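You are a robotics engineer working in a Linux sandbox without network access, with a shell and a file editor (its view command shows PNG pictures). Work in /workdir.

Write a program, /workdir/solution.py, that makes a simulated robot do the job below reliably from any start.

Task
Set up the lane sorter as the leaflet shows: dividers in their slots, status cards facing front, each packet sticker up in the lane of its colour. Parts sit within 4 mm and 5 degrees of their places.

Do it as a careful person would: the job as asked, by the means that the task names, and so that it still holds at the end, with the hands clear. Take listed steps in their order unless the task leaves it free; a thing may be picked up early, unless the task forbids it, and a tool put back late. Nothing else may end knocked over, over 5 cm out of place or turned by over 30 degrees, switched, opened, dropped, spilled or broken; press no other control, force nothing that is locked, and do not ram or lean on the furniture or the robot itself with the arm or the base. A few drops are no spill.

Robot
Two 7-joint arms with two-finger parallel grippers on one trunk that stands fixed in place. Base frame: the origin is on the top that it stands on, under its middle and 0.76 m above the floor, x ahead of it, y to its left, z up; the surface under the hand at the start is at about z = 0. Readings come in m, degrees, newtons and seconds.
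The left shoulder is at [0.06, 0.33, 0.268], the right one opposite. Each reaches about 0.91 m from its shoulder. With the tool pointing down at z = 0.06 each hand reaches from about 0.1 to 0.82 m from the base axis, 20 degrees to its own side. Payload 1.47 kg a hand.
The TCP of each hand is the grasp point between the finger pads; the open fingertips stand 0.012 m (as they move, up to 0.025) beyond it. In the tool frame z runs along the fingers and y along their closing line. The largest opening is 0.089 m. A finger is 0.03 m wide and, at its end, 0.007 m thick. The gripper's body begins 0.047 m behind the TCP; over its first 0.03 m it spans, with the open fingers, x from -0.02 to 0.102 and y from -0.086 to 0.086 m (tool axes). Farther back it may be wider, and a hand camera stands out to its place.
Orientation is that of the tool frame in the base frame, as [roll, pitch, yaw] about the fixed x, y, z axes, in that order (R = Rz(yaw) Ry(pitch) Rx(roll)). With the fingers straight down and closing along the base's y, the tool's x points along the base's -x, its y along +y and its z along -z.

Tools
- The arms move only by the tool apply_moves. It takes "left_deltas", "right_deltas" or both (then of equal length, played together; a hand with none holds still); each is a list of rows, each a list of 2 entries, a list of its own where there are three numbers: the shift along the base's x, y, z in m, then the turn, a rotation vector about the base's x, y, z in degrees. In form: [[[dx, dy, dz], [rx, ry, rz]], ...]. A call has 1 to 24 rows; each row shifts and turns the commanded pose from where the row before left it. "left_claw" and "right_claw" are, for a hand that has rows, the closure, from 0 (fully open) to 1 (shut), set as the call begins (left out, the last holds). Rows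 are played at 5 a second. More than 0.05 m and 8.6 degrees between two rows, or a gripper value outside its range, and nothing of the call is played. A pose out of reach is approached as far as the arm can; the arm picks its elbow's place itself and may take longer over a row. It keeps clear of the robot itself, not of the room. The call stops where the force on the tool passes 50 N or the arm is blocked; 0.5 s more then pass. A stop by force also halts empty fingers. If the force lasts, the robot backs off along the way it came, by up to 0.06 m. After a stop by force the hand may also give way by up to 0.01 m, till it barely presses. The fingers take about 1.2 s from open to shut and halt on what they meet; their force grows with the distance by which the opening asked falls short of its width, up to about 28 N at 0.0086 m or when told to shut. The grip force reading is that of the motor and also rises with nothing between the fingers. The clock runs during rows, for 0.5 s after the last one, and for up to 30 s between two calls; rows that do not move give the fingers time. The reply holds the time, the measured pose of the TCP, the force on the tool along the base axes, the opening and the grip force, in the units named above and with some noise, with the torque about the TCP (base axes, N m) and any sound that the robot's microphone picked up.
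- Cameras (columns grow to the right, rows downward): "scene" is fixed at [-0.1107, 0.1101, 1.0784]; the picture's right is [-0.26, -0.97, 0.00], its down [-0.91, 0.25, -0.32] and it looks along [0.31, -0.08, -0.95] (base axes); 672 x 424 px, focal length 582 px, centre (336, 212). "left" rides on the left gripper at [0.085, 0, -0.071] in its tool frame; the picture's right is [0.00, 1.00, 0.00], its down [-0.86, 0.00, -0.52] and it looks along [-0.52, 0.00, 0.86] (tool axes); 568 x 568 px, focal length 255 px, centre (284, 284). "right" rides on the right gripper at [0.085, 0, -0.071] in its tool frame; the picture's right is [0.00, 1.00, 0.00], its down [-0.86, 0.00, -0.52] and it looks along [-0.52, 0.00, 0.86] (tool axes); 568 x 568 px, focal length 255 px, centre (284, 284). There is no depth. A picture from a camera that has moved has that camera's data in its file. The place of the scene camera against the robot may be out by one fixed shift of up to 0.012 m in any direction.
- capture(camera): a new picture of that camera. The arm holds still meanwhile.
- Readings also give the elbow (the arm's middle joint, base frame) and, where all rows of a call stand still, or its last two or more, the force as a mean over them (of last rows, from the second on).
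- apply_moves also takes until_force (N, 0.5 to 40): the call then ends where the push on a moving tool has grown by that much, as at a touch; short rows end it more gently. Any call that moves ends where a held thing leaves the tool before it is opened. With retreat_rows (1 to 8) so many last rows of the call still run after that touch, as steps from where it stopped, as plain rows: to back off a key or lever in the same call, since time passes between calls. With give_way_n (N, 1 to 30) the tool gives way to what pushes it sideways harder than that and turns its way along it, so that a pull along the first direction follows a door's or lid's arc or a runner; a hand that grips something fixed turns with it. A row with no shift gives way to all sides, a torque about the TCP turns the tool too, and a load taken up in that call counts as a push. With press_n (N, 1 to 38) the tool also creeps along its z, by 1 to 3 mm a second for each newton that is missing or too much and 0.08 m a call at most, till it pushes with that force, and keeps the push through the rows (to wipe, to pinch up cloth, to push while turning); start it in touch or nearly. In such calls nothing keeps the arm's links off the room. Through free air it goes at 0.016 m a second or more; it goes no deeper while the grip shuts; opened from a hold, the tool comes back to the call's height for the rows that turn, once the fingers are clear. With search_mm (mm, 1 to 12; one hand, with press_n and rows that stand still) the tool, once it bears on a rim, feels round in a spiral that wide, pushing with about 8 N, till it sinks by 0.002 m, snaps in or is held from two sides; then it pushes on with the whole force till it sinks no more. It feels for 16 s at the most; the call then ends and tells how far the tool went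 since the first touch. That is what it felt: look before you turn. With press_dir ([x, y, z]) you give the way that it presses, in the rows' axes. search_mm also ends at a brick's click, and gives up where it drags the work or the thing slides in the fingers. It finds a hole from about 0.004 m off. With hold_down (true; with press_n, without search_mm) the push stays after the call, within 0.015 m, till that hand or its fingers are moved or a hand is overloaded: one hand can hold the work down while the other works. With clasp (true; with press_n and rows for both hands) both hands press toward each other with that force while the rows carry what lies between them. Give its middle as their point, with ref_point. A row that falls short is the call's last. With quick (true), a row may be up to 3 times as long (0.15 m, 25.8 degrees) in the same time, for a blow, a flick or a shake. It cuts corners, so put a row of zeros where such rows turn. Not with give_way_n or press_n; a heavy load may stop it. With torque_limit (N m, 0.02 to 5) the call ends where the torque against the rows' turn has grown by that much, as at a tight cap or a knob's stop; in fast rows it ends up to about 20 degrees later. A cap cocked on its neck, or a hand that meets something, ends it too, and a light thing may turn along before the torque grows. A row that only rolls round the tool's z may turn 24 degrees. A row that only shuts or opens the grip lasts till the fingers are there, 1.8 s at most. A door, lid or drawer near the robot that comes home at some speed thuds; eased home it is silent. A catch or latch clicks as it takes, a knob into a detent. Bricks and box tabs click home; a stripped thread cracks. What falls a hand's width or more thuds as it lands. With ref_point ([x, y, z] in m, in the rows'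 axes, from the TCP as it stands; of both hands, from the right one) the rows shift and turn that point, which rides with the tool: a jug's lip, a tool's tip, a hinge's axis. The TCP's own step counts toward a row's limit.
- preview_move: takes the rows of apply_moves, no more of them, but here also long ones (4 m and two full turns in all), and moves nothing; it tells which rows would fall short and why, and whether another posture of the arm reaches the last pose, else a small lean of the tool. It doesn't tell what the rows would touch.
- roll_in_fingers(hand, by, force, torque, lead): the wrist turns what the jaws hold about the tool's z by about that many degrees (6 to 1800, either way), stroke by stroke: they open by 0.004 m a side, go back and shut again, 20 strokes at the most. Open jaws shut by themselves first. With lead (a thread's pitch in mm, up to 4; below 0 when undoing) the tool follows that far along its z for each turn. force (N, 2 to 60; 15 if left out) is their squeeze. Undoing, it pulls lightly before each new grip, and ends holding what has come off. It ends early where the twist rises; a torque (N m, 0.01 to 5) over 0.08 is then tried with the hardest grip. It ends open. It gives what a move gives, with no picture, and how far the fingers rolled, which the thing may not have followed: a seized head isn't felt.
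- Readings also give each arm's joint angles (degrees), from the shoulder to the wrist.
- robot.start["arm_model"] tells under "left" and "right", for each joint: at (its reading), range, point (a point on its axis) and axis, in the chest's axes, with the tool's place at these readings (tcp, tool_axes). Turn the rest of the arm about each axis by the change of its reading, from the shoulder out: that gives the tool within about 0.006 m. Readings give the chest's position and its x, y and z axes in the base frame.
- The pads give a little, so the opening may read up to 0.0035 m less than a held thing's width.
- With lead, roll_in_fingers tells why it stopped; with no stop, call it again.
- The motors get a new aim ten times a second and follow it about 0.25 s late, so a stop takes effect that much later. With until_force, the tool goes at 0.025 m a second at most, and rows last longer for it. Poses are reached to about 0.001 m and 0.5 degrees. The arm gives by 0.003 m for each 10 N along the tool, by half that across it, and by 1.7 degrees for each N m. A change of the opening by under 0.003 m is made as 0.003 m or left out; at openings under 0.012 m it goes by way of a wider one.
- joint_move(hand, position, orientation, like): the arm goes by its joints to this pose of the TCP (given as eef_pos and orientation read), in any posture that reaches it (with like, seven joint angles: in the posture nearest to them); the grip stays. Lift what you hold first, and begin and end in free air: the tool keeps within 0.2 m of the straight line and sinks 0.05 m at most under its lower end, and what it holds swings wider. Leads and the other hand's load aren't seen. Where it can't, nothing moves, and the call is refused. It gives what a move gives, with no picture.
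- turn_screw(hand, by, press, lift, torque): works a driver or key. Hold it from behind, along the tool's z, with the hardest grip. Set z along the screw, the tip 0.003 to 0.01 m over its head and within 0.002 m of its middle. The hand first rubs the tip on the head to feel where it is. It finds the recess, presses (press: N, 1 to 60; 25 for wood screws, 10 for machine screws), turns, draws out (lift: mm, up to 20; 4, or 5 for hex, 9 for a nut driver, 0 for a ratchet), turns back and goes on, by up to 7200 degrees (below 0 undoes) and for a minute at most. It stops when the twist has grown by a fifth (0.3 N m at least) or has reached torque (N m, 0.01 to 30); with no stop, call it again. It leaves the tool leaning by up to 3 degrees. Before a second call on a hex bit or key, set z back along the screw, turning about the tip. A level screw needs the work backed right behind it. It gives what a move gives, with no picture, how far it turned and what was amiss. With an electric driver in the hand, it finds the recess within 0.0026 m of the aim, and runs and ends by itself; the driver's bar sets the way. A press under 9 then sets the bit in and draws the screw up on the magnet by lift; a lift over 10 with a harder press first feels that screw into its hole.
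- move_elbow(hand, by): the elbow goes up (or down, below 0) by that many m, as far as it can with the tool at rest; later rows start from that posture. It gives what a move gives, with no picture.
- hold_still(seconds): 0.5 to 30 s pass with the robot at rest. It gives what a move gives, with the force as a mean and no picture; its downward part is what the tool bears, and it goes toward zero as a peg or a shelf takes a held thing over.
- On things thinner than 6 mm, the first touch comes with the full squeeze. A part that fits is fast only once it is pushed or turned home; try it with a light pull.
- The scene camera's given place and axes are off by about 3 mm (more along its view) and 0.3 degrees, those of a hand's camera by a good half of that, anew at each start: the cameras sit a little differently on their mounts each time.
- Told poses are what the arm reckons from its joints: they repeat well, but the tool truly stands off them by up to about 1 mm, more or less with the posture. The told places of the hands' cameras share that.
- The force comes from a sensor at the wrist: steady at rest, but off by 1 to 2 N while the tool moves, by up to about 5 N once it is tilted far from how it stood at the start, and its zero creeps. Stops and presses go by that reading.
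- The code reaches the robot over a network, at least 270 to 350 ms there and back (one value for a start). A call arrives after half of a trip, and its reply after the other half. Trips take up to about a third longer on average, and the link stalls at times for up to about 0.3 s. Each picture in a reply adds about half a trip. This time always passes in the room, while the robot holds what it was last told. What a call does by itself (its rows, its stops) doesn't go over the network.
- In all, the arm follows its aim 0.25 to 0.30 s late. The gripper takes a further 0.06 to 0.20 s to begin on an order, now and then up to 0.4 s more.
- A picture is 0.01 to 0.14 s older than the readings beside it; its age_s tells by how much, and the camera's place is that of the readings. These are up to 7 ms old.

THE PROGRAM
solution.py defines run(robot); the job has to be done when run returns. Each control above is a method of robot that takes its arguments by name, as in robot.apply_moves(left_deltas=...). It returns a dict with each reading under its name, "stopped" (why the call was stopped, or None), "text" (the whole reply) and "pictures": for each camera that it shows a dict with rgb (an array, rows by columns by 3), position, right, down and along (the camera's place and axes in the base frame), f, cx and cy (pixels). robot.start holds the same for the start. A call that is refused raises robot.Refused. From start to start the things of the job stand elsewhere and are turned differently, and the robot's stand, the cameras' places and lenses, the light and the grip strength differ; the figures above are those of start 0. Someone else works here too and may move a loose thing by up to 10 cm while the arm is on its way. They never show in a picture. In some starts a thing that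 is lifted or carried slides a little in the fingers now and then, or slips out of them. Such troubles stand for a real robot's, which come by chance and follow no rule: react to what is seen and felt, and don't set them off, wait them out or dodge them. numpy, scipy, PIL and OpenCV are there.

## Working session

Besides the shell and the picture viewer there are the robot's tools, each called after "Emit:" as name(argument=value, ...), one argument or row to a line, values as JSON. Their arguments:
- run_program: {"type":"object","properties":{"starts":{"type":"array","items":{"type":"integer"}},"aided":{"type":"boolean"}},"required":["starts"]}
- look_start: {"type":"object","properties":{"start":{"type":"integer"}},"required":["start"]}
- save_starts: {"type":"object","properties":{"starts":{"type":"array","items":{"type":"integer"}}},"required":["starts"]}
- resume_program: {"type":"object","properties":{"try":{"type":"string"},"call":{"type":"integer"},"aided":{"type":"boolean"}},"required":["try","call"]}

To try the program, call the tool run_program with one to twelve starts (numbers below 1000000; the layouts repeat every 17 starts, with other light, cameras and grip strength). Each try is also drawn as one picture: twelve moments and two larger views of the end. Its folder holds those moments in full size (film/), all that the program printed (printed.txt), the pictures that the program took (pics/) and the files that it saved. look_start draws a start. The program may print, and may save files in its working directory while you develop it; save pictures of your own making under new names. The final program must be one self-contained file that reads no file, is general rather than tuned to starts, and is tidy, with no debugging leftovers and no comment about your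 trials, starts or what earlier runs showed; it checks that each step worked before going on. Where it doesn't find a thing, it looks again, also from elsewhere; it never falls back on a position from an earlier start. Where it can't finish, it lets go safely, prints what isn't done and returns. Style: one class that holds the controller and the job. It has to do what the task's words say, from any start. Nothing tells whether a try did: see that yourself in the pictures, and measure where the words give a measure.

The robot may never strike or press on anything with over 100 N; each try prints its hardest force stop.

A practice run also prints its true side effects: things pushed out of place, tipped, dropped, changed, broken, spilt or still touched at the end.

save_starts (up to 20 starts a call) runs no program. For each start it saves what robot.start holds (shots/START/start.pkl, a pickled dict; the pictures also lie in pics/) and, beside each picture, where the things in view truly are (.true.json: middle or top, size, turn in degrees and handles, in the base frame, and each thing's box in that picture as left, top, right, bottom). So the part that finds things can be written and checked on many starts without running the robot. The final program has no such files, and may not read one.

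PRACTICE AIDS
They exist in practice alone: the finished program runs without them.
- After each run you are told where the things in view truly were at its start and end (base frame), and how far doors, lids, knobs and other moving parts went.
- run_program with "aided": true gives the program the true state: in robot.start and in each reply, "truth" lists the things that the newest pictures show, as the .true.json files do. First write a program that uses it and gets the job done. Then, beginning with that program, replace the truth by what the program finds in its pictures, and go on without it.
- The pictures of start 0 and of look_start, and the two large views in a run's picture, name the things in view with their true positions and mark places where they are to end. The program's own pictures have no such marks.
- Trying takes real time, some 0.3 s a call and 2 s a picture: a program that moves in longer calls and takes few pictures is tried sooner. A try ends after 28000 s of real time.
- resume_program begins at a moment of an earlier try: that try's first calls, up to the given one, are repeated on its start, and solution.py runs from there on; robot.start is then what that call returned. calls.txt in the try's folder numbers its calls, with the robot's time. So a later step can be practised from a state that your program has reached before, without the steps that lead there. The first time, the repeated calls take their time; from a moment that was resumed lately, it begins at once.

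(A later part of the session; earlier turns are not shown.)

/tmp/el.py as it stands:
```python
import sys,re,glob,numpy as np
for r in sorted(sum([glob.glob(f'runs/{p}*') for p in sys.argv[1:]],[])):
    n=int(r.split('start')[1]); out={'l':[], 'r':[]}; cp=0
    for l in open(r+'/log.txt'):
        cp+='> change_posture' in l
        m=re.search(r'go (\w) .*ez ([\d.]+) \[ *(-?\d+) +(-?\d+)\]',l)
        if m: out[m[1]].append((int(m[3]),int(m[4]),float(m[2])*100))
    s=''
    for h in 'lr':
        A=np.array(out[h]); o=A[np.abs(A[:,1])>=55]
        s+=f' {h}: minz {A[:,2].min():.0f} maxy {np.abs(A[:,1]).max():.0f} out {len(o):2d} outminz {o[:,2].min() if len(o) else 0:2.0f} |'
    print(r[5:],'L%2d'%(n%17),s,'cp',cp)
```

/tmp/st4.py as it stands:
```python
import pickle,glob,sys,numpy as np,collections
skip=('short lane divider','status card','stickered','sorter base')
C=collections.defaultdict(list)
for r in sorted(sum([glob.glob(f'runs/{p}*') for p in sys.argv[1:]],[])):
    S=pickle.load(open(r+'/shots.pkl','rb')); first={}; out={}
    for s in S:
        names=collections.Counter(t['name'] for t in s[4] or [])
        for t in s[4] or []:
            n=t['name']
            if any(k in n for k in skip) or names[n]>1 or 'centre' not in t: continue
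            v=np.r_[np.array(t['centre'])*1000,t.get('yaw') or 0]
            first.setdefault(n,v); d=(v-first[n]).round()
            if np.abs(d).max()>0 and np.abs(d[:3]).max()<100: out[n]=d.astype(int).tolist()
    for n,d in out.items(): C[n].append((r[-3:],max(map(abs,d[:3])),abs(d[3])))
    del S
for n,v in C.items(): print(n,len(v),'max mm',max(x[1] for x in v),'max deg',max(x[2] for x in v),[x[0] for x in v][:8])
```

Emit:
run_program(
  starts=[184,187,167,178,166,168,180,163,193,154,181,162],
  aided=true,
)

```text
start 184: the program ran to its end; ended at 692 s after 488 calls; force stops 0; side effects: none; picture: runs/058_start184/film.png
truly, at the start (base frame, m): lane sorter base middle [0.26, -0.043, 0.053], turned 104.0 degrees; short lane divider middle [0.29, 0.405, 0.042], turned -90.0 degrees; short lane divider middle [0.29, 0.36, 0.042], turned -90.0 degrees; short lane divider middle [0.29, 0.315, 0.042], turned -90.0 degrees; yellow status card middle [0.265, 0.242, 0.039], turned -90.0 degrees; blue status card middle [0.365, 0.242, 0.039], turned -90.0 degrees; green status card middle [0.215, 0.242, 0.039], turned -90.0 degrees; red status card middle [0.315, 0.242, 0.039], turned -90.0 degrees; yellow-stickered packet middle [0.458, -0.431, 0.024], turned -89.0 degrees; blue-stickered packet middle [0.301, -0.347, 0.02], turned -89.0 degrees; green-stickered packet middle [0.302, -0.433, 0.022], turned -89.0 degrees; red-stickered packet middle [0.457, -0.345, 0.027], turned -89.0 degrees; lane sorter leaflet middle [0.529, -0.006, 0.133], turned -94.0 degrees; status card middle [0.602, 0.378, 0.033], turned -91.0 degrees; divider rack middle [0.29, 0.31, 0.014], turned -90.0 degrees; pending sign stand middle [0.663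, 0.377, 0.026], turned -91.0 degrees
truly, at the end (base frame, m): lane sorter base middle [0.26, -0.043, 0.053], turned 104.0 degrees; short lane divider middle [0.286, -0.135, 0.047], turned 104.0 degrees; short lane divider middle [0.262, -0.043, 0.047], turned 104.0 degrees; short lane divider middle [0.237, 0.049, 0.047], turned 104.0 degrees; yellow status card middle [0.214, -0.202, 0.105], turned 104.0 degrees; blue status card middle [0.191, -0.11, 0.105], turned 104.0 degrees; green status card middle [0.167, -0.018, 0.105], turned 104.0 degrees; red status card middle [0.144, 0.074, 0.105], turned 104.0 degrees; yellow-stickered packet middle [0.296, -0.181, 0.034], turned 105.0 degrees; blue-stickered packet middle [0.274, -0.089, 0.03], turned 105.0 degrees; green-stickered packet middle [0.249, 0.003, 0.032], turned 105.0 degrees; red-stickered packet middle [0.225, 0.095, 0.037], turned 105.0 degrees; status card middle [0.388, -0.585, 0.033], turned -90.0 degrees; status card middle [0.188, -0.585, 0.033], turned -90.0 degrees; divider rack middle [0.29, 0.31, 0.014], turned -90.0 degrees; in-progress sign stand middle [0.249, -0.585, 0.026], turned -90.0 degrees
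Lanes from left to right: yellow, blue, green, red
The lane sorter is set up.

start 187: the program ran to its end; ended at 675 s after 498 calls; force stops 0; side effects: none; picture: runs/058_start187/film.png
truly, at the start (base frame, m): lane sorter base middle [0.199, -0.021, 0.053], turned -92.0 degrees; short lane divider middle [0.301, 0.411, 0.042], turned -90.0 degrees; short lane divider middle [0.3, 0.366, 0.042], turned -90.0 degrees; short lane divider middle [0.3, 0.321, 0.042], turned -90.0 degrees; yellow status card middle [0.275, 0.248, 0.039], turned -90.0 degrees; blue status card middle [0.375, 0.247, 0.039], turned -90.0 degrees; green status card middle [0.225, 0.248, 0.039], turned -90.0 degrees; red status card middle [0.325, 0.248, 0.039], turned -90.0 degrees; yellow-stickered packet middle [0.404, -0.418, 0.024], turned -83.0 degrees; blue-stickered packet middle [0.238, -0.353, 0.02], turned -83.0 degrees; green-stickered packet middle [0.249, -0.438, 0.022], turned -83.0 degrees; red-stickered packet middle [0.393, -0.333, 0.027], turned -83.0 degrees; lane sorter leaflet middle [0.504, -0.038, 0.133], turned -92.0 degrees; divider rack middle [0.3, 0.316, 0.014], turned -90.0 degrees; status card middle [0.602, 0.379, 0.033], turned -91.0 degrees; packing slip middle [0.898, -0.145, 0.117], its own corners [[0.841, -0.115, 0.114], [0.841, -0.175, 0.114], [0.955, -0.175, 0.117], [0.955, -0.115, 0.117]], 100% lying open
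truly, at the end (base frame, m): lane sorter base middle [0.199, -0.021, 0.053], turned -92.0 degrees; short lane divider middle [0.202, 0.073, 0.047], turned -92.0 degrees; short lane divider middle [0.199, -0.021, 0.047], turned -92.0 degrees; short lane divider middle [0.195, -0.117, 0.047], turned -92.0 degrees; yellow status card middle [0.288, 0.118, 0.105], turned -92.0 degrees; blue status card middle [0.285, 0.024, 0.105], turned -92.0 degrees; green status card middle [0.281, -0.071, 0.105], turned -92.0 degrees; red status card middle [0.278, -0.166, 0.105], turned -91.0 degrees; yellow-stickered packet middle [0.202, 0.122, 0.034], turned -92.0 degrees; blue-stickered packet middle [0.2, 0.026, 0.03], turned -92.0 degrees; green-stickered packet middle [0.196, -0.069, 0.032], turned -92.0 degrees; red-stickered packet middle [0.192, -0.164, 0.037], turned -92.0 degrees; status card middle [0.388, -0.585, 0.033], turned -90.0 degrees; status card middle [0.188, -0.585, 0.033], turned -90.0 degrees; left end divider middle [0.445, 0.494, 0.045], turned -91.0 degrees; packet tray middle [0.321, -0.386, 0.007], turned -83.0 degrees
Lanes from left to right: yellow, blue, green, red
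The lane sorter is set up.

start 167: the program ran to its end; ended at 1063 s after 684 calls; force stops 0; side effects: none; picture: runs/058_start167/film.png
truly, at the start (base frame, m): lane sorter base middle [0.26, -0.043, 0.053], turned 104.0 degrees; short lane divider middle [0.29, 0.405, 0.042], turned -90.0 degrees; short lane divider middle [0.29, 0.36, 0.042], turned -90.0 degrees; short lane divider middle [0.29, 0.315, 0.042], turned -90.0 degrees; yellow status card middle [0.265, 0.242, 0.039], turned -90.0 degrees; blue status card middle [0.365, 0.242, 0.039], turned -90.0 degrees; green status card middle [0.215, 0.242, 0.039], turned -90.0 degrees; red status card middle [0.315, 0.242, 0.039], turned -90.0 degrees; yellow-stickered packet middle [0.458, -0.431, 0.024], turned -89.0 degrees; blue-stickered packet middle [0.301, -0.347, 0.02], turned -89.0 degrees; green-stickered packet middle [0.302, -0.433, 0.022], turned -89.0 degrees; red-stickered packet middle [0.457, -0.345, 0.027], turned -89.0 degrees; lane sorter leaflet middle [0.529, -0.006, 0.133], turned -94.0 degrees; divider rack middle [0.29, 0.31, 0.014], turned -90.0 degrees; status card middle [0.602, 0.378, 0.033], turned -91.0 degrees; packet tray middle [0.379, -0.389, 0.007], turned -89.0 degrees
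truly, at the end (base frame, m): lane sorter base middle [0.26, -0.043, 0.053], turned 104.0 degrees; short lane divider middle [0.286, -0.135, 0.047], turned 104.0 degrees; short lane divider middle [0.26, -0.043, 0.047], turned 104.0 degrees; short lane divider middle [0.238, 0.049, 0.047], turned 104.0 degrees; yellow status card middle [0.382, 0.154, 0.006], turned -124.0 degrees; blue status card middle [0.191, -0.109, 0.105], turned 104.0 degrees; green status card middle [0.167, -0.018, 0.105], turned 104.0 degrees; red status card middle [0.143, 0.074, 0.105], turned 104.0 degrees; yellow-stickered packet middle [0.297, -0.181, 0.034], turned 104.0 degrees; blue-stickered packet middle [0.274, -0.088, 0.03], turned 104.0 degrees; green-stickered packet middle [0.251, 0.002, 0.032], turned 104.0 degrees; red-stickered packet middle [0.225, 0.095, 0.037], turned 104.0 degrees; status card middle [0.388, -0.585, 0.033], turned -90.0 degrees; status card middle [0.188, -0.585, 0.033], turned -90.0 degrees; divider rack middle [0.284, 0.311, 0.014], turned -91.0 degrees; in-progress sign stand middle [0.249, -0.585, 0.026], turned -90.0 degrees
Lanes from left to right: yellow, blue, green, red
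The divider 2 did not come to rest in its seat; lifting it again.
The divider 2 did not come to rest in its seat; lifting it again.
The yellow card: it slipped out of the fingers.
The yellow card: it cannot be taken by its faces.
The yellow card: it cannot be taken by its faces.
solution.py:1684: UserWarning: Gimbal lock detected. Setting third angle to zero since it is not possible to uniquely determine all angles.
  s.log('  ' * s.depth, f'fallen #{views[0].index} {sc:.2f}', s.carry(np.linalg.inv(s.base.local) @ P, np.zeros(3)) * 1000, s.angles(np.linalg.inv(s.base.local) @ P), s.terr(part, T).rsplit(' ', 1)[0]); part.parent, part.local = k
The yellow card: it cannot be taken by its faces.
The yellow card: it cannot be taken by its faces.
The red packet did not come to rest in its seat; lifting it again.
Not done: yellow card

start 178: the program ran to its end; ended at 647 s after 486 calls; force stops 0; side effects: none; picture: runs/058_start178/film.png
truly, at the start (base frame, m): lane sorter base middle [0.265, 0.018, 0.053], turned -136.0 degrees; short lane divider middle [0.34, 0.462, 0.042], turned -90.0 degrees; short lane divider middle [0.34, 0.417, 0.042], turned -90.0 degrees; short lane divider middle [0.34, 0.372, 0.042], turned -90.0 degrees; yellow status card middle [0.316, 0.299, 0.039], turned -90.0 degrees; blue status card middle [0.416, 0.3, 0.039], turned -90.0 degrees; green status card middle [0.266, 0.299, 0.039], turned -90.0 degrees; red status card middle [0.366, 0.3, 0.039], turned -90.0 degrees; yellow-stickered packet middle [0.411, -0.383, 0.024], turned -89.0 degrees; blue-stickered packet middle [0.254, -0.299, 0.02], turned -89.0 degrees; green-stickered packet middle [0.255, -0.385, 0.022], turned -89.0 degrees;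 red-stickered packet middle [0.41, -0.297, 0.027], turned -89.0 degrees; lane sorter leaflet middle [0.593, 0.002, 0.133], turned -91.0 degrees; tall carton middle [0.367, 0.795, 0.143], turned -97.0 degrees; big yellow-taped carton middle [0.602, 0.797, 0.387], turned -102.0 degrees; left end divider middle [0.495, 0.544, 0.045], turned -91.0 degrees
truly, at the end (base frame, m): lane sorter base middle [0.265, 0.018, 0.053], turned -136.0 degrees; short lane divider middle [0.333, 0.084, 0.047], turned -136.0 degrees; short lane divider middle [0.264, 0.019, 0.047], turned -136.0 degrees; short lane divider middle [0.195, -0.047, 0.047], turned -136.0 degrees; yellow status card middle [0.425, 0.056, 0.105], turned -136.0 degrees; blue status card middle [0.357, -0.009, 0.105], turned -136.0 degrees; green status card middle [0.289, -0.076, 0.105], turned -136.0 degrees; red status card middle [0.22, -0.141, 0.105], turned -136.0 degrees; yellow-stickered packet middle [0.366, 0.118, 0.034], turned -136.0 degrees; blue-stickered packet middle [0.298, 0.053, 0.03], turned -136.0 degrees; green-stickered packet middle [0.23, -0.013, 0.032], turned -136.0 degrees; red-stickered packet middle [0.16, -0.079, 0.037], turned -136.0 degrees; status card middle [0.238, -0.535, 0.033], turned -90.0 degrees; in-progress sign stand middle [0.299, -0.535, 0.026], turned -90.0 degrees; status card middle [0.438, -0.535, 0.033], turned -90.0 degrees; packet tray middle [0.332, -0.341, 0.007], turned -89.0 degrees
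Lanes from left to right: yellow, blue, green, red
The lane sorter is set up.

start 166: the program ran to its end; ended at 735 s after 516 calls; force stops 0; side effects: none; picture: runs/058_start166/film.png
truly, at the start (base frame, m): lane sorter base middle [0.199, 0.01, 0.053], turned 99.0 degrees; short lane divider middle [0.34, 0.455, 0.042], turned -90.0 degrees; short lane divider middle [0.34, 0.41, 0.042], turned -90.0 degrees; short lane divider middle [0.34, 0.365, 0.042], turned -90.0 degrees; yellow status card middle [0.315, 0.292, 0.039], turned -90.0 degrees; blue status card middle [0.415, 0.292, 0.039], turned -90.0 degrees; green status card middle [0.265, 0.292, 0.039], turned -90.0 degrees; red status card middle [0.365, 0.292, 0.039], turned -90.0 degrees; yellow-stickered packet middle [0.442, -0.385, 0.024], turned -91.0 degrees; blue-stickered packet middle [0.287, -0.298, 0.02], turned -91.0 degrees; green-stickered packet middle [0.286, -0.383, 0.022], turned -91.0 degrees; red-stickered packet middle [0.443, -0.299, 0.027], turned -91.0 degrees; lane sorter leaflet middle [0.513, 0.001, 0.133], turned -101.0 degrees; divider rack middle [0.34, 0.36, 0.014], turned -90.0 degrees; left end divider middle [0.495, 0.544, 0.045], turned -91.0 degrees; status card middle [0.652, 0.429, 0.033], turned -91.0 degrees
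truly, at the end (base frame, m): lane sorter base middle [0.199, 0.01, 0.053], turned 99.0 degrees; short lane divider middle [0.214, -0.084, 0.047], turned 99.0 degrees; short lane divider middle [0.199, 0.011, 0.047], turned 99.0 degrees; short lane divider middle [0.184, 0.104, 0.047], turned 99.0 degrees; yellow status card middle [0.137, -0.144, 0.105], turned 99.0 degrees; blue status card middle [0.122, -0.05, 0.105], turned 99.0 degrees; green status card middle [0.108, 0.043, 0.105], turned 99.0 degrees; red status card middle [0.093, 0.138, 0.105], turned 99.0 degrees; yellow-stickered packet middle [0.223, -0.131, 0.034], turned 99.0 degrees; blue-stickered packet middle [0.208, -0.037, 0.03], turned 99.0 degrees; green-stickered packet middle [0.193, 0.057, 0.032], turned 99.0 degrees; red-stickered packet middle [0.179, 0.151, 0.037], turned 99.0 degrees; status card middle [0.238, -0.535, 0.033], turned -90.0 degrees; in-progress sign stand middle [0.299, -0.535, 0.026], turned -90.0 degrees; status card middle [0.438, -0.535, 0.033], turned -90.0 degrees; divider rack middle [0.34, 0.36, 0.014], turned -90.0 degrees
Lanes from left to right: yellow, blue, green, red
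The blue card did not come to rest in its seat; lifting it again.
The green card did not come to rest in its seat; lifting it again.
The red card did not come to rest in its seat; lifting it again.
The lane sorter is set up.

start 168: the program ran to its end; ended at 785 s after 575 calls; force stops 0; side effects: none; picture: runs/058_start168/film.png
truly, at the start (base frame, m): lane sorter base middle [0.224, 0.056, 0.053], turned -109.0 degrees; short lane divider middle [0.322, 0.504, 0.042], turned -89.0 degrees; short lane divider middle [0.323, 0.459, 0.042], turned -89.0 degrees; short lane divider middle [0.323, 0.414, 0.042], turned -89.0 degrees; yellow status card middle [0.299, 0.341, 0.039], turned -89.0 degrees; blue status card middle [0.399, 0.342, 0.039], turned -89.0 degrees; green status card middle [0.249, 0.34, 0.039], turned -89.0 degrees; red status card middle [0.349, 0.341, 0.039], turned -89.0 degrees; yellow-stickered packet middle [0.39, -0.34, 0.024], turned -95.0 degrees; blue-stickered packet middle [0.242, -0.242, 0.02], turned -95.0 degrees; green-stickered packet middle [0.235, -0.327, 0.022], turned -95.0 degrees; red-stickered packet middle [0.397, -0.254, 0.027], turned -95.0 degrees; lane sorter leaflet middle [0.539, 0.055, 0.133], turned -90.0 degrees; left end divider middle [0.495, 0.594, 0.045], turned -91.0 degrees; divider rack middle [0.323, 0.409, 0.014], turned -89.0 degrees; tall carton middle [0.367, 0.845, 0.143], turned -97.0 degrees
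truly, at the end (base frame, m): lane sorter base middle [0.224, 0.056, 0.053], turned -109.0 degrees; short lane divider middle [0.254, 0.146, 0.047], turned -109.0 degrees; short lane divider middle [0.223, 0.056, 0.047], turned 71.0 degrees; short lane divider middle [0.192, -0.034, 0.047], turned -109.0 degrees; yellow status card middle [0.35, 0.164, 0.105], turned -109.0 degrees; blue status card middle [0.318, 0.074, 0.105], turned -109.0 degrees; green status card middle [0.288, -0.016, 0.105], turned -109.0 degrees; red status card middle [0.257, -0.107, 0.105], turned -109.0 degrees; yellow-stickered packet middle [0.269, 0.191, 0.034], turned -109.0 degrees; blue-stickered packet middle [0.238, 0.102, 0.03], turned -109.0 degrees; green-stickered packet middle [0.207, 0.012, 0.032], turned -110.0 degrees; red-stickered packet middle [0.175, -0.078, 0.037], turned -109.0 degrees; status card middle [0.238, -0.485, 0.033], turned -90.0 degrees; in-progress sign stand middle [0.299, -0.485, 0.026], turned -90.0 degrees; status card middle [0.438, -0.485, 0.033], turned -90.0 degrees; divider rack middle [0.323, 0.409, 0.014], turned -89.0 degrees
Lanes from left to right: yellow, blue, green, red
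The divider 2: it slipped out of the fingers.
The lane sorter is set up.

start 180: the program ran to its end; ended at 836 s after 572 calls; force stops 0; side effects: none; picture: runs/058_start180/film.png
truly, at the start (base frame, m): lane sorter base middle [0.157, -0.162, 0.053], turned -176.0 degrees; short lane divider middle [0.355, 0.205, 0.042], turned -92.0 degrees; short lane divider middle [0.354, 0.16, 0.042], turned -92.0 degrees; short lane divider middle [0.353, 0.115, 0.042], turned -92.0 degrees; yellow status card middle [0.326, 0.043, 0.039], turned -92.0 degrees; blue status card middle [0.426, 0.04, 0.039], turned -92.0 degrees; green status card middle [0.276, 0.044, 0.039], turned -92.0 degrees; red status card middle [0.376, 0.041, 0.039], turned -92.0 degrees; yellow-stickered packet middle [0.426, -0.627, 0.024], turned -96.0 degrees; blue-stickered packet middle [0.279, -0.526, 0.02], turned -96.0 degrees; green-stickered packet middle [0.271, -0.611, 0.022], turned -96.0 degrees; red-stickered packet middle [0.435, -0.541, 0.027], turned -96.0 degrees; lane sorter leaflet middle [0.535, -0.235, 0.133], turned -90.0 degrees; packing slip middle [0.898, -0.345, 0.117], its own corners [[0.841, -0.315, 0.114], [0.841, -0.375, 0.114], [0.955, -0.375, 0.117], [0.955, -0.315, 0.117]], 100% lying open; crumpled green bag middle [0.74, -0.534, 0.03], turned -104.0 degrees; rolled grey bag middle [0.838, -0.225, 0.005], turned -79.0 degrees
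truly, at the end (base frame, m): lane sorter base middle [0.235, -0.147, 0.053], turned 131.0 degrees; short lane divider middle [0.298, -0.218, 0.047], turned 131.0 degrees; short lane divider middle [0.235, -0.147, 0.047], turned 131.0 degrees; short lane divider middle [0.173, -0.074, 0.047], turned 131.0 degrees; yellow status card middle [0.265, -0.309, 0.105], turned 131.0 degrees; blue status card middle [0.202, -0.237, 0.105], turned 131.0 degrees; green status card middle [0.14, -0.165, 0.105], turned 131.0 degrees; red status card middle [0.078, -0.094, 0.105], turned 131.0 degrees; yellow-stickered packet middle [0.328, -0.254, 0.034], turned 131.0 degrees; blue-stickered packet middle [0.267, -0.182, 0.03], turned 131.0 degrees; green-stickered packet middle [0.205, -0.11, 0.032], turned 131.0 degrees; red-stickered packet middle [0.142, -0.037, 0.037], turned 131.0 degrees; big yellow-taped carton middle [0.552, 0.547, 0.387], turned -102.0 degrees; tall carton middle [0.317, 0.545, 0.143], turned -97.0 degrees; left end divider middle [0.445, 0.294, 0.045], turned -91.0 degrees; packet tray middle [0.353, -0.576, 0.007], turned -96.0 degrees
Lanes from left to right: yellow, blue, green, red
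The green card: it does not stand ready for the left hand.
The yellow packet: it does not stand ready for the right hand.
The lane sorter is set up.

start 163: the program ran to its end; ended at 874 s after 643 calls; force stops 0; side effects: none; picture: runs/058_start163/film.png
truly, at the start (base frame, m): lane sorter base middle [0.157, -0.162, 0.053], turned -176.0 degrees; short lane divider middle [0.355, 0.205, 0.042], turned -92.0 degrees; short lane divider middle [0.354, 0.16, 0.042], turned -92.0 degrees; short lane divider middle [0.353, 0.115, 0.042], turned -92.0 degrees; yellow status card middle [0.326, 0.043, 0.039], turned -92.0 degrees; blue status card middle [0.426, 0.04, 0.039], turned -92.0 degrees; green status card middle [0.276, 0.044, 0.039], turned -92.0 degrees; red status card middle [0.376, 0.041, 0.039], turned -92.0 degrees; yellow-stickered packet middle [0.426, -0.627, 0.024], turned -96.0 degrees; blue-stickered packet middle [0.279, -0.526, 0.02], turned -96.0 degrees; green-stickered packet middle [0.271, -0.611, 0.022], turned -96.0 degrees; red-stickered packet middle [0.435, -0.541, 0.027], turned -96.0 degrees; lane sorter leaflet middle [0.535, -0.235, 0.133], turned -90.0 degrees; packing slip middle [0.898, -0.345, 0.117], its own corners [[0.841, -0.315, 0.114], [0.841, -0.375, 0.114], [0.955, -0.375, 0.117], [0.955, -0.315, 0.117]], 100% lying open; crumpled green bag middle [0.74, -0.534, 0.03], turned -104.0 degrees; rolled grey bag middle [0.838, -0.225, 0.005], turned -79.0 degrees
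truly, at the end (base frame, m): lane sorter base middle [0.235, -0.147, 0.053], turned 129.0 degrees; short lane divider middle [0.296, -0.221, 0.047], turned 129.0 degrees; short lane divider middle [0.237, -0.146, 0.047], turned 129.0 degrees; short lane divider middle [0.177, -0.072, 0.047], turned 129.0 degrees; yellow status card middle [0.26, -0.311, 0.105], turned 129.0 degrees; blue status card middle [0.2, -0.238, 0.105], turned 129.0 degrees; green status card middle [0.14, -0.164, 0.105], turned 129.0 degrees; red status card middle [0.081, -0.09, 0.105], turned 129.0 degrees; yellow-stickered packet middle [0.326, -0.257, 0.034], turned 129.0 degrees; blue-stickered packet middle [0.266, -0.184, 0.03], turned 129.0 degrees; green-stickered packet middle [0.208, -0.11, 0.032], turned 129.0 degrees; red-stickered packet middle [0.147, -0.036, 0.037], turned 129.0 degrees; big yellow-taped carton middle [0.552, 0.547, 0.387], turned -102.0 degrees; tall carton middle [0.317, 0.545, 0.143], turned -97.0 degrees; left end divider middle [0.445, 0.294, 0.045], turned -91.0 degrees; packet tray middle [0.353, -0.576, 0.007], turned -96.0 degrees
Lanes from left to right: yellow, blue, green, red
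The divider 3 did not come to rest in its seat; lifting it again.
The divider 3: it slipped out of the fingers.
The divider 3: it slipped out of the fingers.
The lane sorter is set up.

start 193: the program ran to its end; ended at 837 s after 608 calls; force stops 0; side effects: none; picture: runs/058_start193/film.png
truly, at the start (base frame, m): lane sorter base middle [0.209, -0.049, 0.053], turned -85.0 degrees; short lane divider middle [0.29, 0.405, 0.042], turned -90.0 degrees; short lane divider middle [0.29, 0.36, 0.042], turned -90.0 degrees; short lane divider middle [0.29, 0.315, 0.042], turned -90.0 degrees; yellow status card middle [0.265, 0.242, 0.039], turned -90.0 degrees; blue status card middle [0.365, 0.242, 0.039], turned -90.0 degrees; green status card middle [0.215, 0.242, 0.039], turned -90.0 degrees; red status card middle [0.315, 0.242, 0.039], turned -90.0 degrees; yellow-stickered packet middle [0.408, -0.428, 0.024], turned -88.0 degrees; blue-stickered packet middle [0.249, -0.349, 0.02], turned -88.0 degrees; green-stickered packet middle [0.252, -0.435, 0.022], turned -88.0 degrees; red-stickered packet middle [0.405, -0.342, 0.027], turned -88.0 degrees; lane sorter leaflet middle [0.522, -0.031, 0.133], turned -89.0 degrees; divider rack middle [0.29, 0.31, 0.014], turned -90.0 degrees; status card middle [0.602, 0.378, 0.033], turned -91.0 degrees; left end divider middle [0.445, 0.494, 0.045], turned -91.0 degrees
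truly, at the end (base frame, m): lane sorter base middle [0.209, -0.049, 0.053], turned -85.0 degrees; short lane divider middle [0.2, 0.045, 0.047], turned -85.0 degrees; short lane divider middle [0.208, -0.049, 0.047], turned -85.0 degrees; short lane divider middle [0.217, -0.144, 0.047], turned -85.0 degrees; yellow status card middle [0.281, 0.1, 0.105], turned -85.0 degrees; blue status card middle [0.289, 0.006, 0.105], turned -85.0 degrees; green status card middle [0.296, -0.089, 0.105], turned -85.0 degrees; red status card middle [0.305, -0.184, 0.105], turned -85.0 degrees; yellow-stickered packet middle [0.196, 0.092, 0.034], turned -85.0 degrees; blue-stickered packet middle [0.203, -0.001, 0.03], turned -85.0 degrees; green-stickered packet middle [0.212, -0.097, 0.032], turned -85.0 degrees; red-stickered packet middle [0.219, -0.191, 0.037], turned -85.0 degrees; status card middle [0.388, -0.585, 0.033], turned -90.0 degrees; status card middle [0.188, -0.585, 0.033], turned -90.0 degrees; divider rack middle [0.289, 0.31, 0.014], turned -90.0 degrees; in-progress sign stand middle [0.249, -0.585, 0.026], turned -90.0 degrees
Lanes from left to right: yellow, blue, green, red
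The divider 1: it slipped out of the fingers.
The red packet: it does not stand ready for the right hand.
The fingers met something on their way to the red packet.
The red packet: it does not stand ready for the right hand.
The green packet: it slipped out of the fingers.
The green packet: it does not stand ready for the right hand.
The green packet: it does not stand ready for the left hand.
The lane sorter is set up.

start 154: the program ran to its end; ended at 657 s after 490 calls; force stops 0; side effects: none; picture: runs/058_start154/film.png
truly, at the start (base frame, m): lane sorter base middle [0.241, -0.033, 0.053], turned -101.0 degrees; short lane divider middle [0.257, 0.411, 0.042], turned -89.0 degrees; short lane divider middle [0.258, 0.366, 0.042], turned -89.0 degrees; short lane divider middle [0.258, 0.321, 0.042], turned -89.0 degrees; yellow status card middle [0.234, 0.248, 0.039], turned -89.0 degrees; blue status card middle [0.334, 0.249, 0.039], turned -89.0 degrees; green status card middle [0.184, 0.248, 0.039], turned -89.0 degrees; red status card middle [0.284, 0.249, 0.039], turned -89.0 degrees; yellow-stickered packet middle [0.403, -0.432, 0.024], turned -91.0 degrees; blue-stickered packet middle [0.249, -0.342, 0.02], turned -91.0 degrees; green-stickered packet middle [0.247, -0.428, 0.022], turned -91.0 degrees; red-stickered packet middle [0.405, -0.346, 0.027], turned -91.0 degrees; lane sorter leaflet middle [0.513, -0.041, 0.133], turned -93.0 degrees; divider rack middle [0.258, 0.316, 0.014], turned -89.0 degrees; status card middle [0.602, 0.378, 0.033], turned -91.0 degrees; left end divider middle [0.445, 0.494, 0.045], turned -91.0 degrees
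truly, at the end (base frame, m): lane sorter base middle [0.241, -0.033, 0.053], turned -101.0 degrees; short lane divider middle [0.259, 0.06, 0.047], turned -101.0 degrees; short lane divider middle [0.24, -0.033, 0.047], turned -101.0 degrees; short lane divider middle [0.221, -0.126, 0.047], turned -101.0 degrees; yellow status card middle [0.351, 0.09, 0.105], turned -101.0 degrees; blue status card middle [0.332, -0.003, 0.105], turned -101.0 degrees; green status card middle [0.314, -0.096, 0.105], turned -101.0 degrees; red status card middle [0.297, -0.19, 0.105], turned -101.0 degrees; yellow-stickered packet middle [0.268, 0.107, 0.034], turned -101.0 degrees; blue-stickered packet middle [0.249, 0.013, 0.03], turned -101.0 degrees; green-stickered packet middle [0.231, -0.08, 0.032], turned -101.0 degrees; red-stickered packet middle [0.212, -0.173, 0.037], turned -101.0 degrees; status card middle [0.388, -0.585, 0.033], turned -90.0 degrees; status card middle [0.188, -0.585, 0.033], turned -90.0 degrees; in-progress sign stand middle [0.249, -0.585, 0.026], turned -90.0 degrees; divider rack middle [0.258, 0.316, 0.014], turned -89.0 degrees
Lanes from left to right: yellow, blue, green, red
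The lane sorter is set up.

start 181: the program ran to its end; ended at 619 s after 479 calls; force stops 0; side effects: none; picture: runs/058_start181/film.png
truly, at the start (base frame, m): lane sorter base middle [0.232, -0.04, 0.053], turned -63.0 degrees; short lane divider middle [0.29, 0.405, 0.042], turned -90.0 degrees; short lane divider middle [0.29, 0.36, 0.042], turned -90.0 degrees; short lane divider middle [0.29, 0.315, 0.042], turned -90.0 degrees; yellow status card middle [0.265, 0.242, 0.039], turned -90.0 degrees; blue status card middle [0.365, 0.242, 0.039], turned -90.0 degrees; green status card middle [0.215, 0.242, 0.039], turned -90.0 degrees; red status card middle [0.315, 0.242, 0.039], turned -90.0 degrees; yellow-stickered packet middle [0.39, -0.432, 0.024], turned -94.0 degrees; blue-stickered packet middle [0.241, -0.335, 0.02], turned -94.0 degrees; green-stickered packet middle [0.235, -0.42, 0.022], turned -94.0 degrees; red-stickered packet middle [0.397, -0.346, 0.027], turned -94.0 degrees; lane sorter leaflet middle [0.531, -0.023, 0.133], turned -88.0 degrees; divider rack middle [0.29, 0.31, 0.014], turned -90.0 degrees; packet tray middle [0.316, -0.383, 0.007], turned -94.0 degrees; crumpled green bag middle [0.74, -0.334, 0.03], turned -104.0 degrees
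truly, at the end (base frame, m): lane sorter base middle [0.232, -0.04, 0.053], turned -63.0 degrees; short lane divider middle [0.188, 0.044, 0.047], turned -63.0 degrees; short lane divider middle [0.231, -0.04, 0.047], turned -63.0 degrees; short lane divider middle [0.274, -0.125, 0.047], turned -63.0 degrees; yellow status card middle [0.242, 0.126, 0.105], turned -62.0 degrees; blue status card middle [0.285, 0.041, 0.105], turned -63.0 degrees; green status card middle [0.328, -0.043, 0.105], turned -63.0 degrees; red status card middle [0.371, -0.128, 0.105], turned -63.0 degrees; yellow-stickered packet middle [0.167, 0.088, 0.034], turned -63.0 degrees; blue-stickered packet middle [0.211, 0.003, 0.03], turned -63.0 degrees; green-stickered packet middle [0.252, -0.082, 0.032], turned -63.0 degrees; red-stickered packet middle [0.296, -0.167, 0.037], turned -63.0 degrees; status card middle [0.388, -0.585, 0.033], turned -90.0 degrees; status card middle [0.188, -0.585, 0.033], turned -90.0 degrees; divider rack middle [0.289, 0.31, 0.014], turned -90.0 degrees; left end divider middle [0.445, 0.494, 0.045], turned -91.0 degrees
Lanes from left to right: yellow, blue, green, red
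The lane sorter is set up.

start 162: the program ran to its end; ended at 670 s after 482 calls; force stops 0; side effects: none; picture: runs/058_start162/film.png
truly, at the start (base frame, m): lane sorter base middle [0.271, 0.013, 0.053], turned 123.0 degrees; short lane divider middle [0.34, 0.455, 0.042], turned -90.0 degrees; short lane divider middle [0.34, 0.41, 0.042], turned -90.0 degrees; short lane divider middle [0.34, 0.365, 0.042], turned -90.0 degrees; yellow status card middle [0.315, 0.292, 0.039], turned -90.0 degrees; blue status card middle [0.415, 0.292, 0.039], turned -90.0 degrees; green status card middle [0.265, 0.292, 0.039], turned -90.0 degrees; red status card middle [0.365, 0.292, 0.039], turned -90.0 degrees; yellow-stickered packet middle [0.463, -0.357, 0.024], turned -90.0 degrees; blue-stickered packet middle [0.307, -0.271, 0.02], turned -90.0 degrees; green-stickered packet middle [0.307, -0.357, 0.022], turned -90.0 degrees; red-stickered packet middle [0.463, -0.271, 0.027], turned -90.0 degrees; divider rack middle [0.34, 0.36, 0.014], turned -90.0 degrees; lane sorter leaflet middle [0.581, 0.035, 0.133], turned -87.0 degrees; left end divider middle [0.495, 0.544, 0.045], turned -91.0 degrees; packet tray middle [0.385, -0.314, 0.007], turned -90.0 degrees
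truly, at the end (base frame, m): lane sorter base middle [0.271, 0.013, 0.053], turned 123.0 degrees; short lane divider middle [0.325, -0.065, 0.047], turned 123.0 degrees; short lane divider middle [0.273, 0.015, 0.047], turned 123.0 degrees; short lane divider middle [0.219, 0.092, 0.047], turned 123.0 degrees; yellow status card middle [0.28, -0.152, 0.105], turned 123.0 degrees; blue status card middle [0.227, -0.073, 0.105], turned 124.0 degrees; green status card middle [0.175, 0.006, 0.105], turned 123.0 degrees; red status card middle [0.122, 0.085, 0.105], turned 123.0 degrees; yellow-stickered packet middle [0.351, -0.104, 0.034], turned 124.0 degrees; blue-stickered packet middle [0.298, -0.025, 0.03], turned 123.0 degrees; green-stickered packet middle [0.246, 0.053, 0.032], turned 123.0 degrees; red-stickered packet middle [0.194, 0.133, 0.037], turned 124.0 degrees; status card middle [0.238, -0.535, 0.033], turned -90.0 degrees; in-progress sign stand middle [0.299, -0.535, 0.026], turned -90.0 degrees; status card middle [0.438, -0.535, 0.033], turned -90.0 degrees; divider rack middle [0.339, 0.36, 0.014], turned -90.0 degrees
Lanes from left to right: yellow, blue, green, red
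The lane sorter is set up.
```

```bash
cd /workdir; python /tmp/el.py 058; grep -c "was block" runs/058*/log.txt; grep -h ELBOW runs/058_start184/log.txt runs/058_start180/log.txt | cut -c1-200; python /tmp/st4.py 058; grep -n "install yellow card" -A45 runs/058_start167/log.txt | sed -E 's/ +/ /g' | cut -c1-200 | head -70
```

```text
058_start154 L 1  l: minz 43 maxy 54 out  0 outminz  0 | r: minz 36 maxy 56 out  2 outminz 36 | cp 0
058_start162 L 9  l: minz 45 maxy 56 out  1 outminz 45 | r: minz 39 maxy 57 out  7 outminz 39 | cp 0
058_start163 L10  l: minz 43 maxy 49 out  0 outminz  0 | r: minz 43 maxy 57 out  6 outminz 43 | cp 2
058_start166 L13  l: minz 40 maxy 57 out 10 outminz 40 | r: minz 29 maxy 59 out 24 outminz 29 | cp 1
058_start167 L14  l: minz 36 maxy 58 out  2 outminz 42 | r: minz 39 maxy 55 out  3 outminz 40 | cp 0
058_start168 L15  l: minz 34 maxy 57 out 12 outminz 34 | r: minz 33 maxy 60 out 15 outminz 33 | cp 2
058_start178 L 8  l: minz 46 maxy 55 out  1 outminz 46 | r: minz 31 maxy 59 out 18 outminz 34 | cp 2
058_start180 L10  l: minz 42 maxy 50 out  0 outminz  0 | r: minz 36 maxy 59 out  9 outminz 39 | cp 0
058_start181 L11  l: minz 38 maxy 60 out  6 outminz 38 | r: minz 36 maxy 51 out  0 outminz  0 | cp 0
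058_start184 L14  l: minz 37 maxy 60 out  7 outminz 37 | r: minz 39 maxy 56 out  3 outminz 40 | cp 0
058_start187 L 0  l: minz 39 maxy 59 out  8 outminz 39 | r: minz 40 maxy 56 out 11 outminz 45 | cp 1
058_start193 L 6  l: minz 37 maxy 60 out  5 outminz 37 | r: minz 32 maxy 58 out  8 outminz 32 | cp 0
runs/058_start154/log.txt:0
runs/058_start162/log.txt:0
runs/058_start163/log.txt:0
runs/058_start166/log.txt:0
runs/058_start167/log.txt:0
runs/058_start168/log.txt:0
runs/058_start178/log.txt:0
runs/058_start180/log.txt:0
runs/058_start181/log.txt:0
runs/058_start184/log.txt:0
runs/058_start187/log.txt:0
runs/058_start193/log.txt:0
[95 140s] ELBOW {'hand': 'left', 'by': 0.2} [-0.0149, 0.505, 0.497] -> [-0.0609, 0.45, 0.512] None [-0. -0. -0.] 1.5
[281 393s] ELBOW {'hand': 'left', 'by': 0.2} [0.3049, 0.4151, 0.4129] -> [0.1021, 0.3799, 0.558] None [-1.  0. -1.] 2.0
[319 447s] ELBOW {'hand': 'left', 'by': 0.2} [0.0501, 0.5542, 0.464] -> [-0.038, 0.487, 0.501] None [-0. -0. -1.] 1.6000000000000227
[396 565s] ELBOW {'hand': 'right', 'by': 0.2} [0.0172, -0.566, 0.4439] -> [-0.079, -0.435, 0.5101] None [0. 0. 0.] 1.7999999999999545
[41 68s] ELBOW {'hand': 'right', 'by': 0.2} [0.0599, -0.5861, 0.421] -> [-0.1139, -0.4701, 0.4651] None [ 0.  0. -0.] 3.1000000000000085
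[477 689s] ELBOW {'hand': 'right', 'by': 0.2} [-0.0699, -0.5161, 0.4599] -> [-0.1041, -0.3511, 0.5149] None [-0. -0. -0.] 1.8000000000000682
divider rack 8 max mm 6 max deg 1 ['162', '163', '167', '178', '180', '181', '187', '193']
packet tray 4 max mm 1 max deg 0 ['167', '184', '187', '193']
164:[173 260s] > install yellow card
165-[173 260s] > pick left yellow card
166-[177 265s] go l [289. 29. 220. 99. 0. 0.] off [-0.7 0.1 0.4] gap 20.8 F [0.5 0.1 0. ] q [ 55 -17 -2 136 0 61 -28] ez 0.56 [ 4 36] 
167-[178 268s] go l [307. 135. 220. 185. 0. 0.] off [ 0.9 0.3 -0.1] gap 20.8 F [0.3 0. 0.1] q [ 36 -30 2 146 1 64 42] ez 0.55 [-2 38] 
168-[179 272s] go l [324. 242. 220. 270. 0. 0.] off [ 0.1 -0.2 -0.1] gap 20.8 F [0.1 0. 0.1] q [ 10 -40 7 152 5 67 104] ez 0.53 [-8 34] 
169-[181 273s] fit #29 yellow card 1.00 d [-0.1 -1.3 0. 0.3 0.1 0. ] err [-0.9 -1.1 -0. ] 0.2
170-[185 276s] go l [264. 241. 220. 270. 0. 0.] off [-0.2 0.4 0. ] gap 20.8 F [-0.1 -0.1 -0.3] q [ 13 -54 8 159 7 75 106] ez 0.48 [-14 37] 
171-[186 278s] go l [264. 241. 112. 270. 0. 0.] off [-0.2 -0.1 -0.4] gap 20.8 F [ 0.4 -0.2 -0.2] q [ 14 -45 12 173 11 52 106] ez 0.51 [-10 35] 
172-[188 280s] fit #30 yellow card 0.96 d [ 0.5 0. -0. -0.6 -0.3 0. ] err [-0.6 -1.1 -0. ] -0.4
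173-[189 283s] go l [264. 241. 72. 270. -0. 0.] off [ 0.5 -0.6 0. ] gap 20.8 F [ 0.4 -0.3 0.2] q [ 14 -36 13 176 12 40 105] ez 0.53 [-6 35] 
174-[191 284s] fit #31 yellow card 0.98 d [-0.3 0. 0. -0.3 0.5 -0. ] err [-0.6 -1.1 -0. ] -0.7
175-[192 286s] go l [265. 240. 72. 270. 0. 0.] off [ 0. 0. -0.1] gap 1.9 F [ 0.3 -0.1 0. ] q [ 14 -36 13 176 12 40 105] ez 0.54 [-6 35] 
176-[193 288s] go l [265. 240. 107. 270. 0. 0.] off [0.2 1.1 0.3] gap 1.9 F [ 0.2 0. -0.1] q [ 15 -44 11 174 10 50 106] ez 0.51 [-10 36] 
177-[193 288s] > place left yellow card
178-[195 290s] go l [265. 241. 220. 270. 0. 0.] off [-0.5 0.2 -0.9] gap 1.9 F [ 0.3 0.1 -0.2] q [ 13 -54 9 159 7 75 105] ez 0.48 [-14 36] 
179-[196 292s] go l [ 260. -138. 220. 104. 0. 0.] off [ 3.3 246.3 -0.8] gap 0.0 F [ 0.3 -0.3 -0.3] q [ 33 -34 12 148 8 66 72] ez 0.54 [-4 38] stopped in row 8 (left hand): the held thing left the tool
180-[196 292s] ! place it slipped out of the fingers
181-[196 292s] > put_back left
182-[196 292s] > put_back right
183-[196 292s] > seek left rack
184-[198 296s] go l [277. 209. 280. 116. -0. -0.] off [ 0.6 -0.6 -0.4] gap 0.0 F [ 0.2 -0.3 -0.5] q [ 51 -49 -15 146 -12 82 -22] ez 0.50 [-4 48] 
185-[199 300s] go l [291. 310. 340. 20. 0. 0.] off [-0.2 -0.1 0.8] gap 0.0 F [ 0.2 -0.3 -0.2] q [ 75 -68 -32 134 -31 108 -108] ez 0.42 [ 2 58] 
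186-[201 301s] > search rack 
187-[201 301s] fit #32 rack 0.91 d [-1.8 -5. 0. 1.6 0. 0. ] err [-0.3 1.3 3.9] -0.4
188-[201 301s] fit #32 rack 0.68 d [-0.7 -3. 0. 1.7 0. 0. ] err [ 0.3 -1.2 3.9] 179.7
189-[201 301s] fit #32 rack 0.18 d [16. -1.6 0. -5.8 0. 0. ] err [-49.9 1.1 3.9] 0.2
190-[201 301s] fit #32 rack 0.43 d [-2.9 -2.6 0. 5.6 0. 0. ] err [ 16.8 -14.7 3.9] 89.6
191-[201 301s] fit #32 rack 0.06 d [-10. -0.8 0. -0.6 0. 0. ] err [22.7 0.2 3.9] 35.4
192-[201 301s] < search True
193-[203 308s] go l [290. 271. 220. 180. 0. 0.] off [ 1. 0.5 -0.1] gap 0.0 F [0.3 0.1 0. ] q [ 29 -50 -12 157 -9 73 24] ez 0.50 [-10 43] 
194-[205 309s] fit #33 rack 0.76 d [ 0.8 -0.3 0. 0. 0. 0. ] err [0.5 1. 3.9] -0.4
195-[205 309s] > take_stock 
196-[205 309s] fit #33 red card 0.71 d [ 2.6 -0.2 0. 0. 0. 0. ] err [ 1.6 0.1 -0. ] -0.4
197-[205 309s] fit #33 green card 0.89 d [-1.7 -0.2 0. 0.3 0. 0. ] err [-1.7 0.8 -0. ] -0.1
198-[205 309s] fit #33 blue card 0.60 d [-4.8 -6.1 0. -0.1 0. 0. ] err [-2.8 -6.1 -0. ] -0.5
199-[205 309s] fit #33 yellow card 0.02 d [-10.1 0.2 0. 0.2 0. 0. ] err [-131.4 87.5 33. ] 37.8
200-[205 309s] fit #33 yellow card 0.24 d [-0.3 7.8 0. -9.9 0. 0. ] err [-37.8 89.5 33. ] 27.7
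201-[205 309s] fit #33 yellow card 0.14 d [ 3. 3.8 0. -0.4 0. 0. ] err [-69.2 90.1 33. ] 37.2
202-[205 309s] fit #33 yellow card 0.42 d [-1.4 -0.9 0. 0.8 0. 0. ] err [-171.8 88.4 33. ] 38.4
203-[207 312s] go l [290. 331. 220. 150. 0. 0.] off [ 0.6 -0.1 0. ] gap 0.0 F [ 0.1 -0.1 -0.2] q [ 30 -56 -24 157 -20 77 -9] ez 0.47 [-11 45] 
204-[209 314s] fit #34 rack 0.72 d [-0.2 -0.2 0. -0.1 0. 0. ] err [0.3 0.8 3.9] -0.5
205-[209 314s] > take_stock 
206-[209 314s] fit #34 red card 0.69 d [3.1 0.9 0. 0.1 0. 0. ] err [ 1.7 0.9 -0. ] -0.4
207-[209 314s] fit #34 green card 0.97 d [-1.3 0.3 0. 0.4 0. 0. ] err [-1.6 1.3 -0. ] -0.1
208-[209 314s] fit #34 blue card 0.87 d [-4.3 -3.7 0. 0.5 0. 0. ] err [-2.6 -4.1 -0. ] 0.0
209-[209 314s] fit #34 yellow card 0.01 d [-11.5 -6.8 0. 2.1 0. 0. ] err [-130.6 84.5 33. ] 39.6
```

```bash
cd /workdir; sed -n 172,317p dev/core.py
```

```text
    def install(self, part):
        """Bring a part to its seat; after any trouble look for it anew and start over."""
        self.part, lost, misses = part, part.local is None, 0
        while part.tries and not part.done:
            part.tries -= 1
            hand = chosen = part.hand
            try:
                self.use(hand)
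                upright = not lost or self.find(hand, part)
                if not (upright and self.pick(hand, part)):
                    misses += upright
                    if upright and misses < 3:
                        raise RuntimeError(f'it does not stand ready for the {hand.side} hand')
                    self.find_fallen(hand, part)
                    hand = self.take_up(hand, part)
                self.place(hand, part)
                part.done, lost = self.check(hand, part), False
                if not part.done:
                    print(f'The {part.name} does not sit right yet.')
            except (RuntimeError, self.robot.Refused) as trouble:
                print(f'The {part.name}: {trouble}.')
                for each in (self.left, self.right):
                    self.put_back(each)
                lost = part.hand is chosen or part.local is None

    def pick(self, hand, part):
        """Measure an upright part, grip it and lift it; say whether it stood ready for that."""
        if not self.choose_grip(hand, part):
            return False
        view = self.look_at(hand, part)
        # A packet that lies on top of something fits too, but less well.
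        demand = 0.7 if part.kind == 'packet' else None
        if not self.track(part, view, (X, Y, YAW, part.tilt), demand=demand):
            return False
        if part.kind == 'card':
            self.orient(part, [view], part.turns[:2])
            if not self.choose_grip(hand, part):
                return False
        left, right = self.finger_margins(part, view)
        opening = part.width + left + right
        aim = part.grip @ self.pose(y=(left - right) / 2)
        self.come_over(hand, self.where(part) @ aim, 0.04, opening)
        if not self.confirm(hand, part):
            return False
        goal = self.level(self.where(part) @ aim)
        if self.feel_down(hand, goal, 3) and hand.local[Z, 3] > goal[Z, 3] + 0.004:
            print(f'The fingers met something on their way to the {part.name}.')
            if part.kind == 'packet' and part.parent is self.base:
                self.centre_in_lane(hand, part)
            elif abs(left - right) > 0.002:
                self.draw_aside(hand, part, np.sign(left - right))
            return False
        if not self.confirm(hand, part):
            return False
        self.grasp(hand, part, part.width)
        part.origin = Record(parent=part.parent, local=part.local)
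        self.take_on(hand, part)
        self.move(hand, self.level(hand.local, rise=0.035), step=0.015)
        return True

    def confirm(self, hand, part):
        """Whether, seen from close by, the part stands in line between the fingers."""
        free = {'divider': (Y, YAW), 'card': (X, YAW), 'packet': (X, Y, YAW)}[part.kind]
        return self.track(part, self.look(hand), (*free, part.tilt), 5, CLOSE_UP_AGREEMENT)

    def place(self, hand, part):
        """Lower the held part into its seat, and let go once it bears there."""
        for attempt, (along, across) in enumerate(SEAT_TRIALS):
            goal = self.where(self.base) @ part.seat @ np.linalg.inv(part.local)
            viewpoint = self.level(goal, CARRY_Z)
            if part.kind == 'card':
                viewpoint[:2, 3] += 0.4 * (self.base.local[:2, 3] - viewpoint[:2, 3])
            self.travel(hand, viewpoint)
            if not self.track(self.base, self.look(hand)):
                self.locate(hand, self.base, self.base.local[:2, 3])
                continue
            goal = self.where(self.base) @ part.seat @ np.linalg.inv(part.local)
            goal = goal @ self.pose_mm(along, across)
            self.come_over(hand, goal, CLEARANCES[part.kind])
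            touched = self.feel_down(hand, self.pose(z=-0.006) @ goal,
                                     3 if part.kind == 'packet' else 5)
            # A part that has slid down in the fingers bears early; the check after it tells.
            allowance = 0.011 if part.kind == 'packet' or attempt == 0 else 0.022
            seated = touched and hand.local[Z, 3] < goal[Z, 3] + allowance
            if seated and (attempt > 0 or part.kind == 'packet' or self.base_stayed(hand)):
                self.let_go(hand, self.base)
                return
            print(f'The {part.name} did not come to rest in its seat; lifting it again.')
        raise RuntimeError('it does not go in')

    def base_stayed(self, hand):
        """Whether the sorter is still where it was measured; if not, a plate would fall over."""
        before = self.base.local
        seen = self.track(self.base, self.look(hand), reach=5, demand=CLOSE_UP_AGREEMENT)
        moved, self.base.local = self.difference(before, self.base.local)[0], before
        return seen and moved < 0.004

    def check(self, hand, part):
        """Look at a part that was just let go, and say whether it sits in its seat."""
        # This steep view tells heights only roughly; the last inspection is stricter on them.
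        return self.is_seated(part, self.look_at(hand, part), 0.003, 0.0065)

    def is_seated(self, part, view, most_aside=0.0035, most_up=0.0035):
        before = part.local
        if part.kind == 'packet':
            seen = self.track(part, view, (X, Y, YAW, Z))
        else:
            part.local = part.seat
            seen = self.track(part, view, (Z, PITCH) if part.kind == 'divider' else (Z, ROLL))
            if part.kind == 'card':
                seen = seen and self.has_its_colour(part, view)
                self.orient(part, [view], part.turns[:2])
        if not seen:
            part.local = before
        *aside, up = part.local[:3, 3] - part.seat[:3, 3]
        turn = self.difference(part.local, part.seat)[1]
        return seen and up < most_up and np.hypot(*aside) < most_aside and turn < 3.5

    def inspect(self):
        """Look into each lane once more; say whether all that was installed is still in place."""
        installed = [part for part in self.parts if part.done]
        self.use(self.right)
        confirmed = set()
        for packet in self.packets.values():
            if packet.done:
                view = self.look_at(self.right, packet)
                confirmed |= {part.name for part in installed
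                              if abs(part.seat[Y, 3] - packet.seat[Y, 3]) < 0.05
                              and self.is_seated(part, view)}
        for part in installed:
            if part.name not in confirmed:
                self.use(part.hand)
                part.done = self.is_seated(part, self.look_at(part.hand, part))
        return all(part.done for part in installed)

    def finish(self):
        for hand in (self.left, self.right):
            try:
                self.put_back(hand)
                self.park(hand)
            except (RuntimeError, self.robot.Refused) as trouble:
                print(f'The {hand.side} hand could not be cleared away: {trouble}.')
        undone = [part.name for part in self.parts if not part.done]
        print('Not done: ' + ', '.join(undone) if undone else 'The lane sorter is set up.')

    # ---- A sorter that stands too close to an arm ------------------------------------------
```

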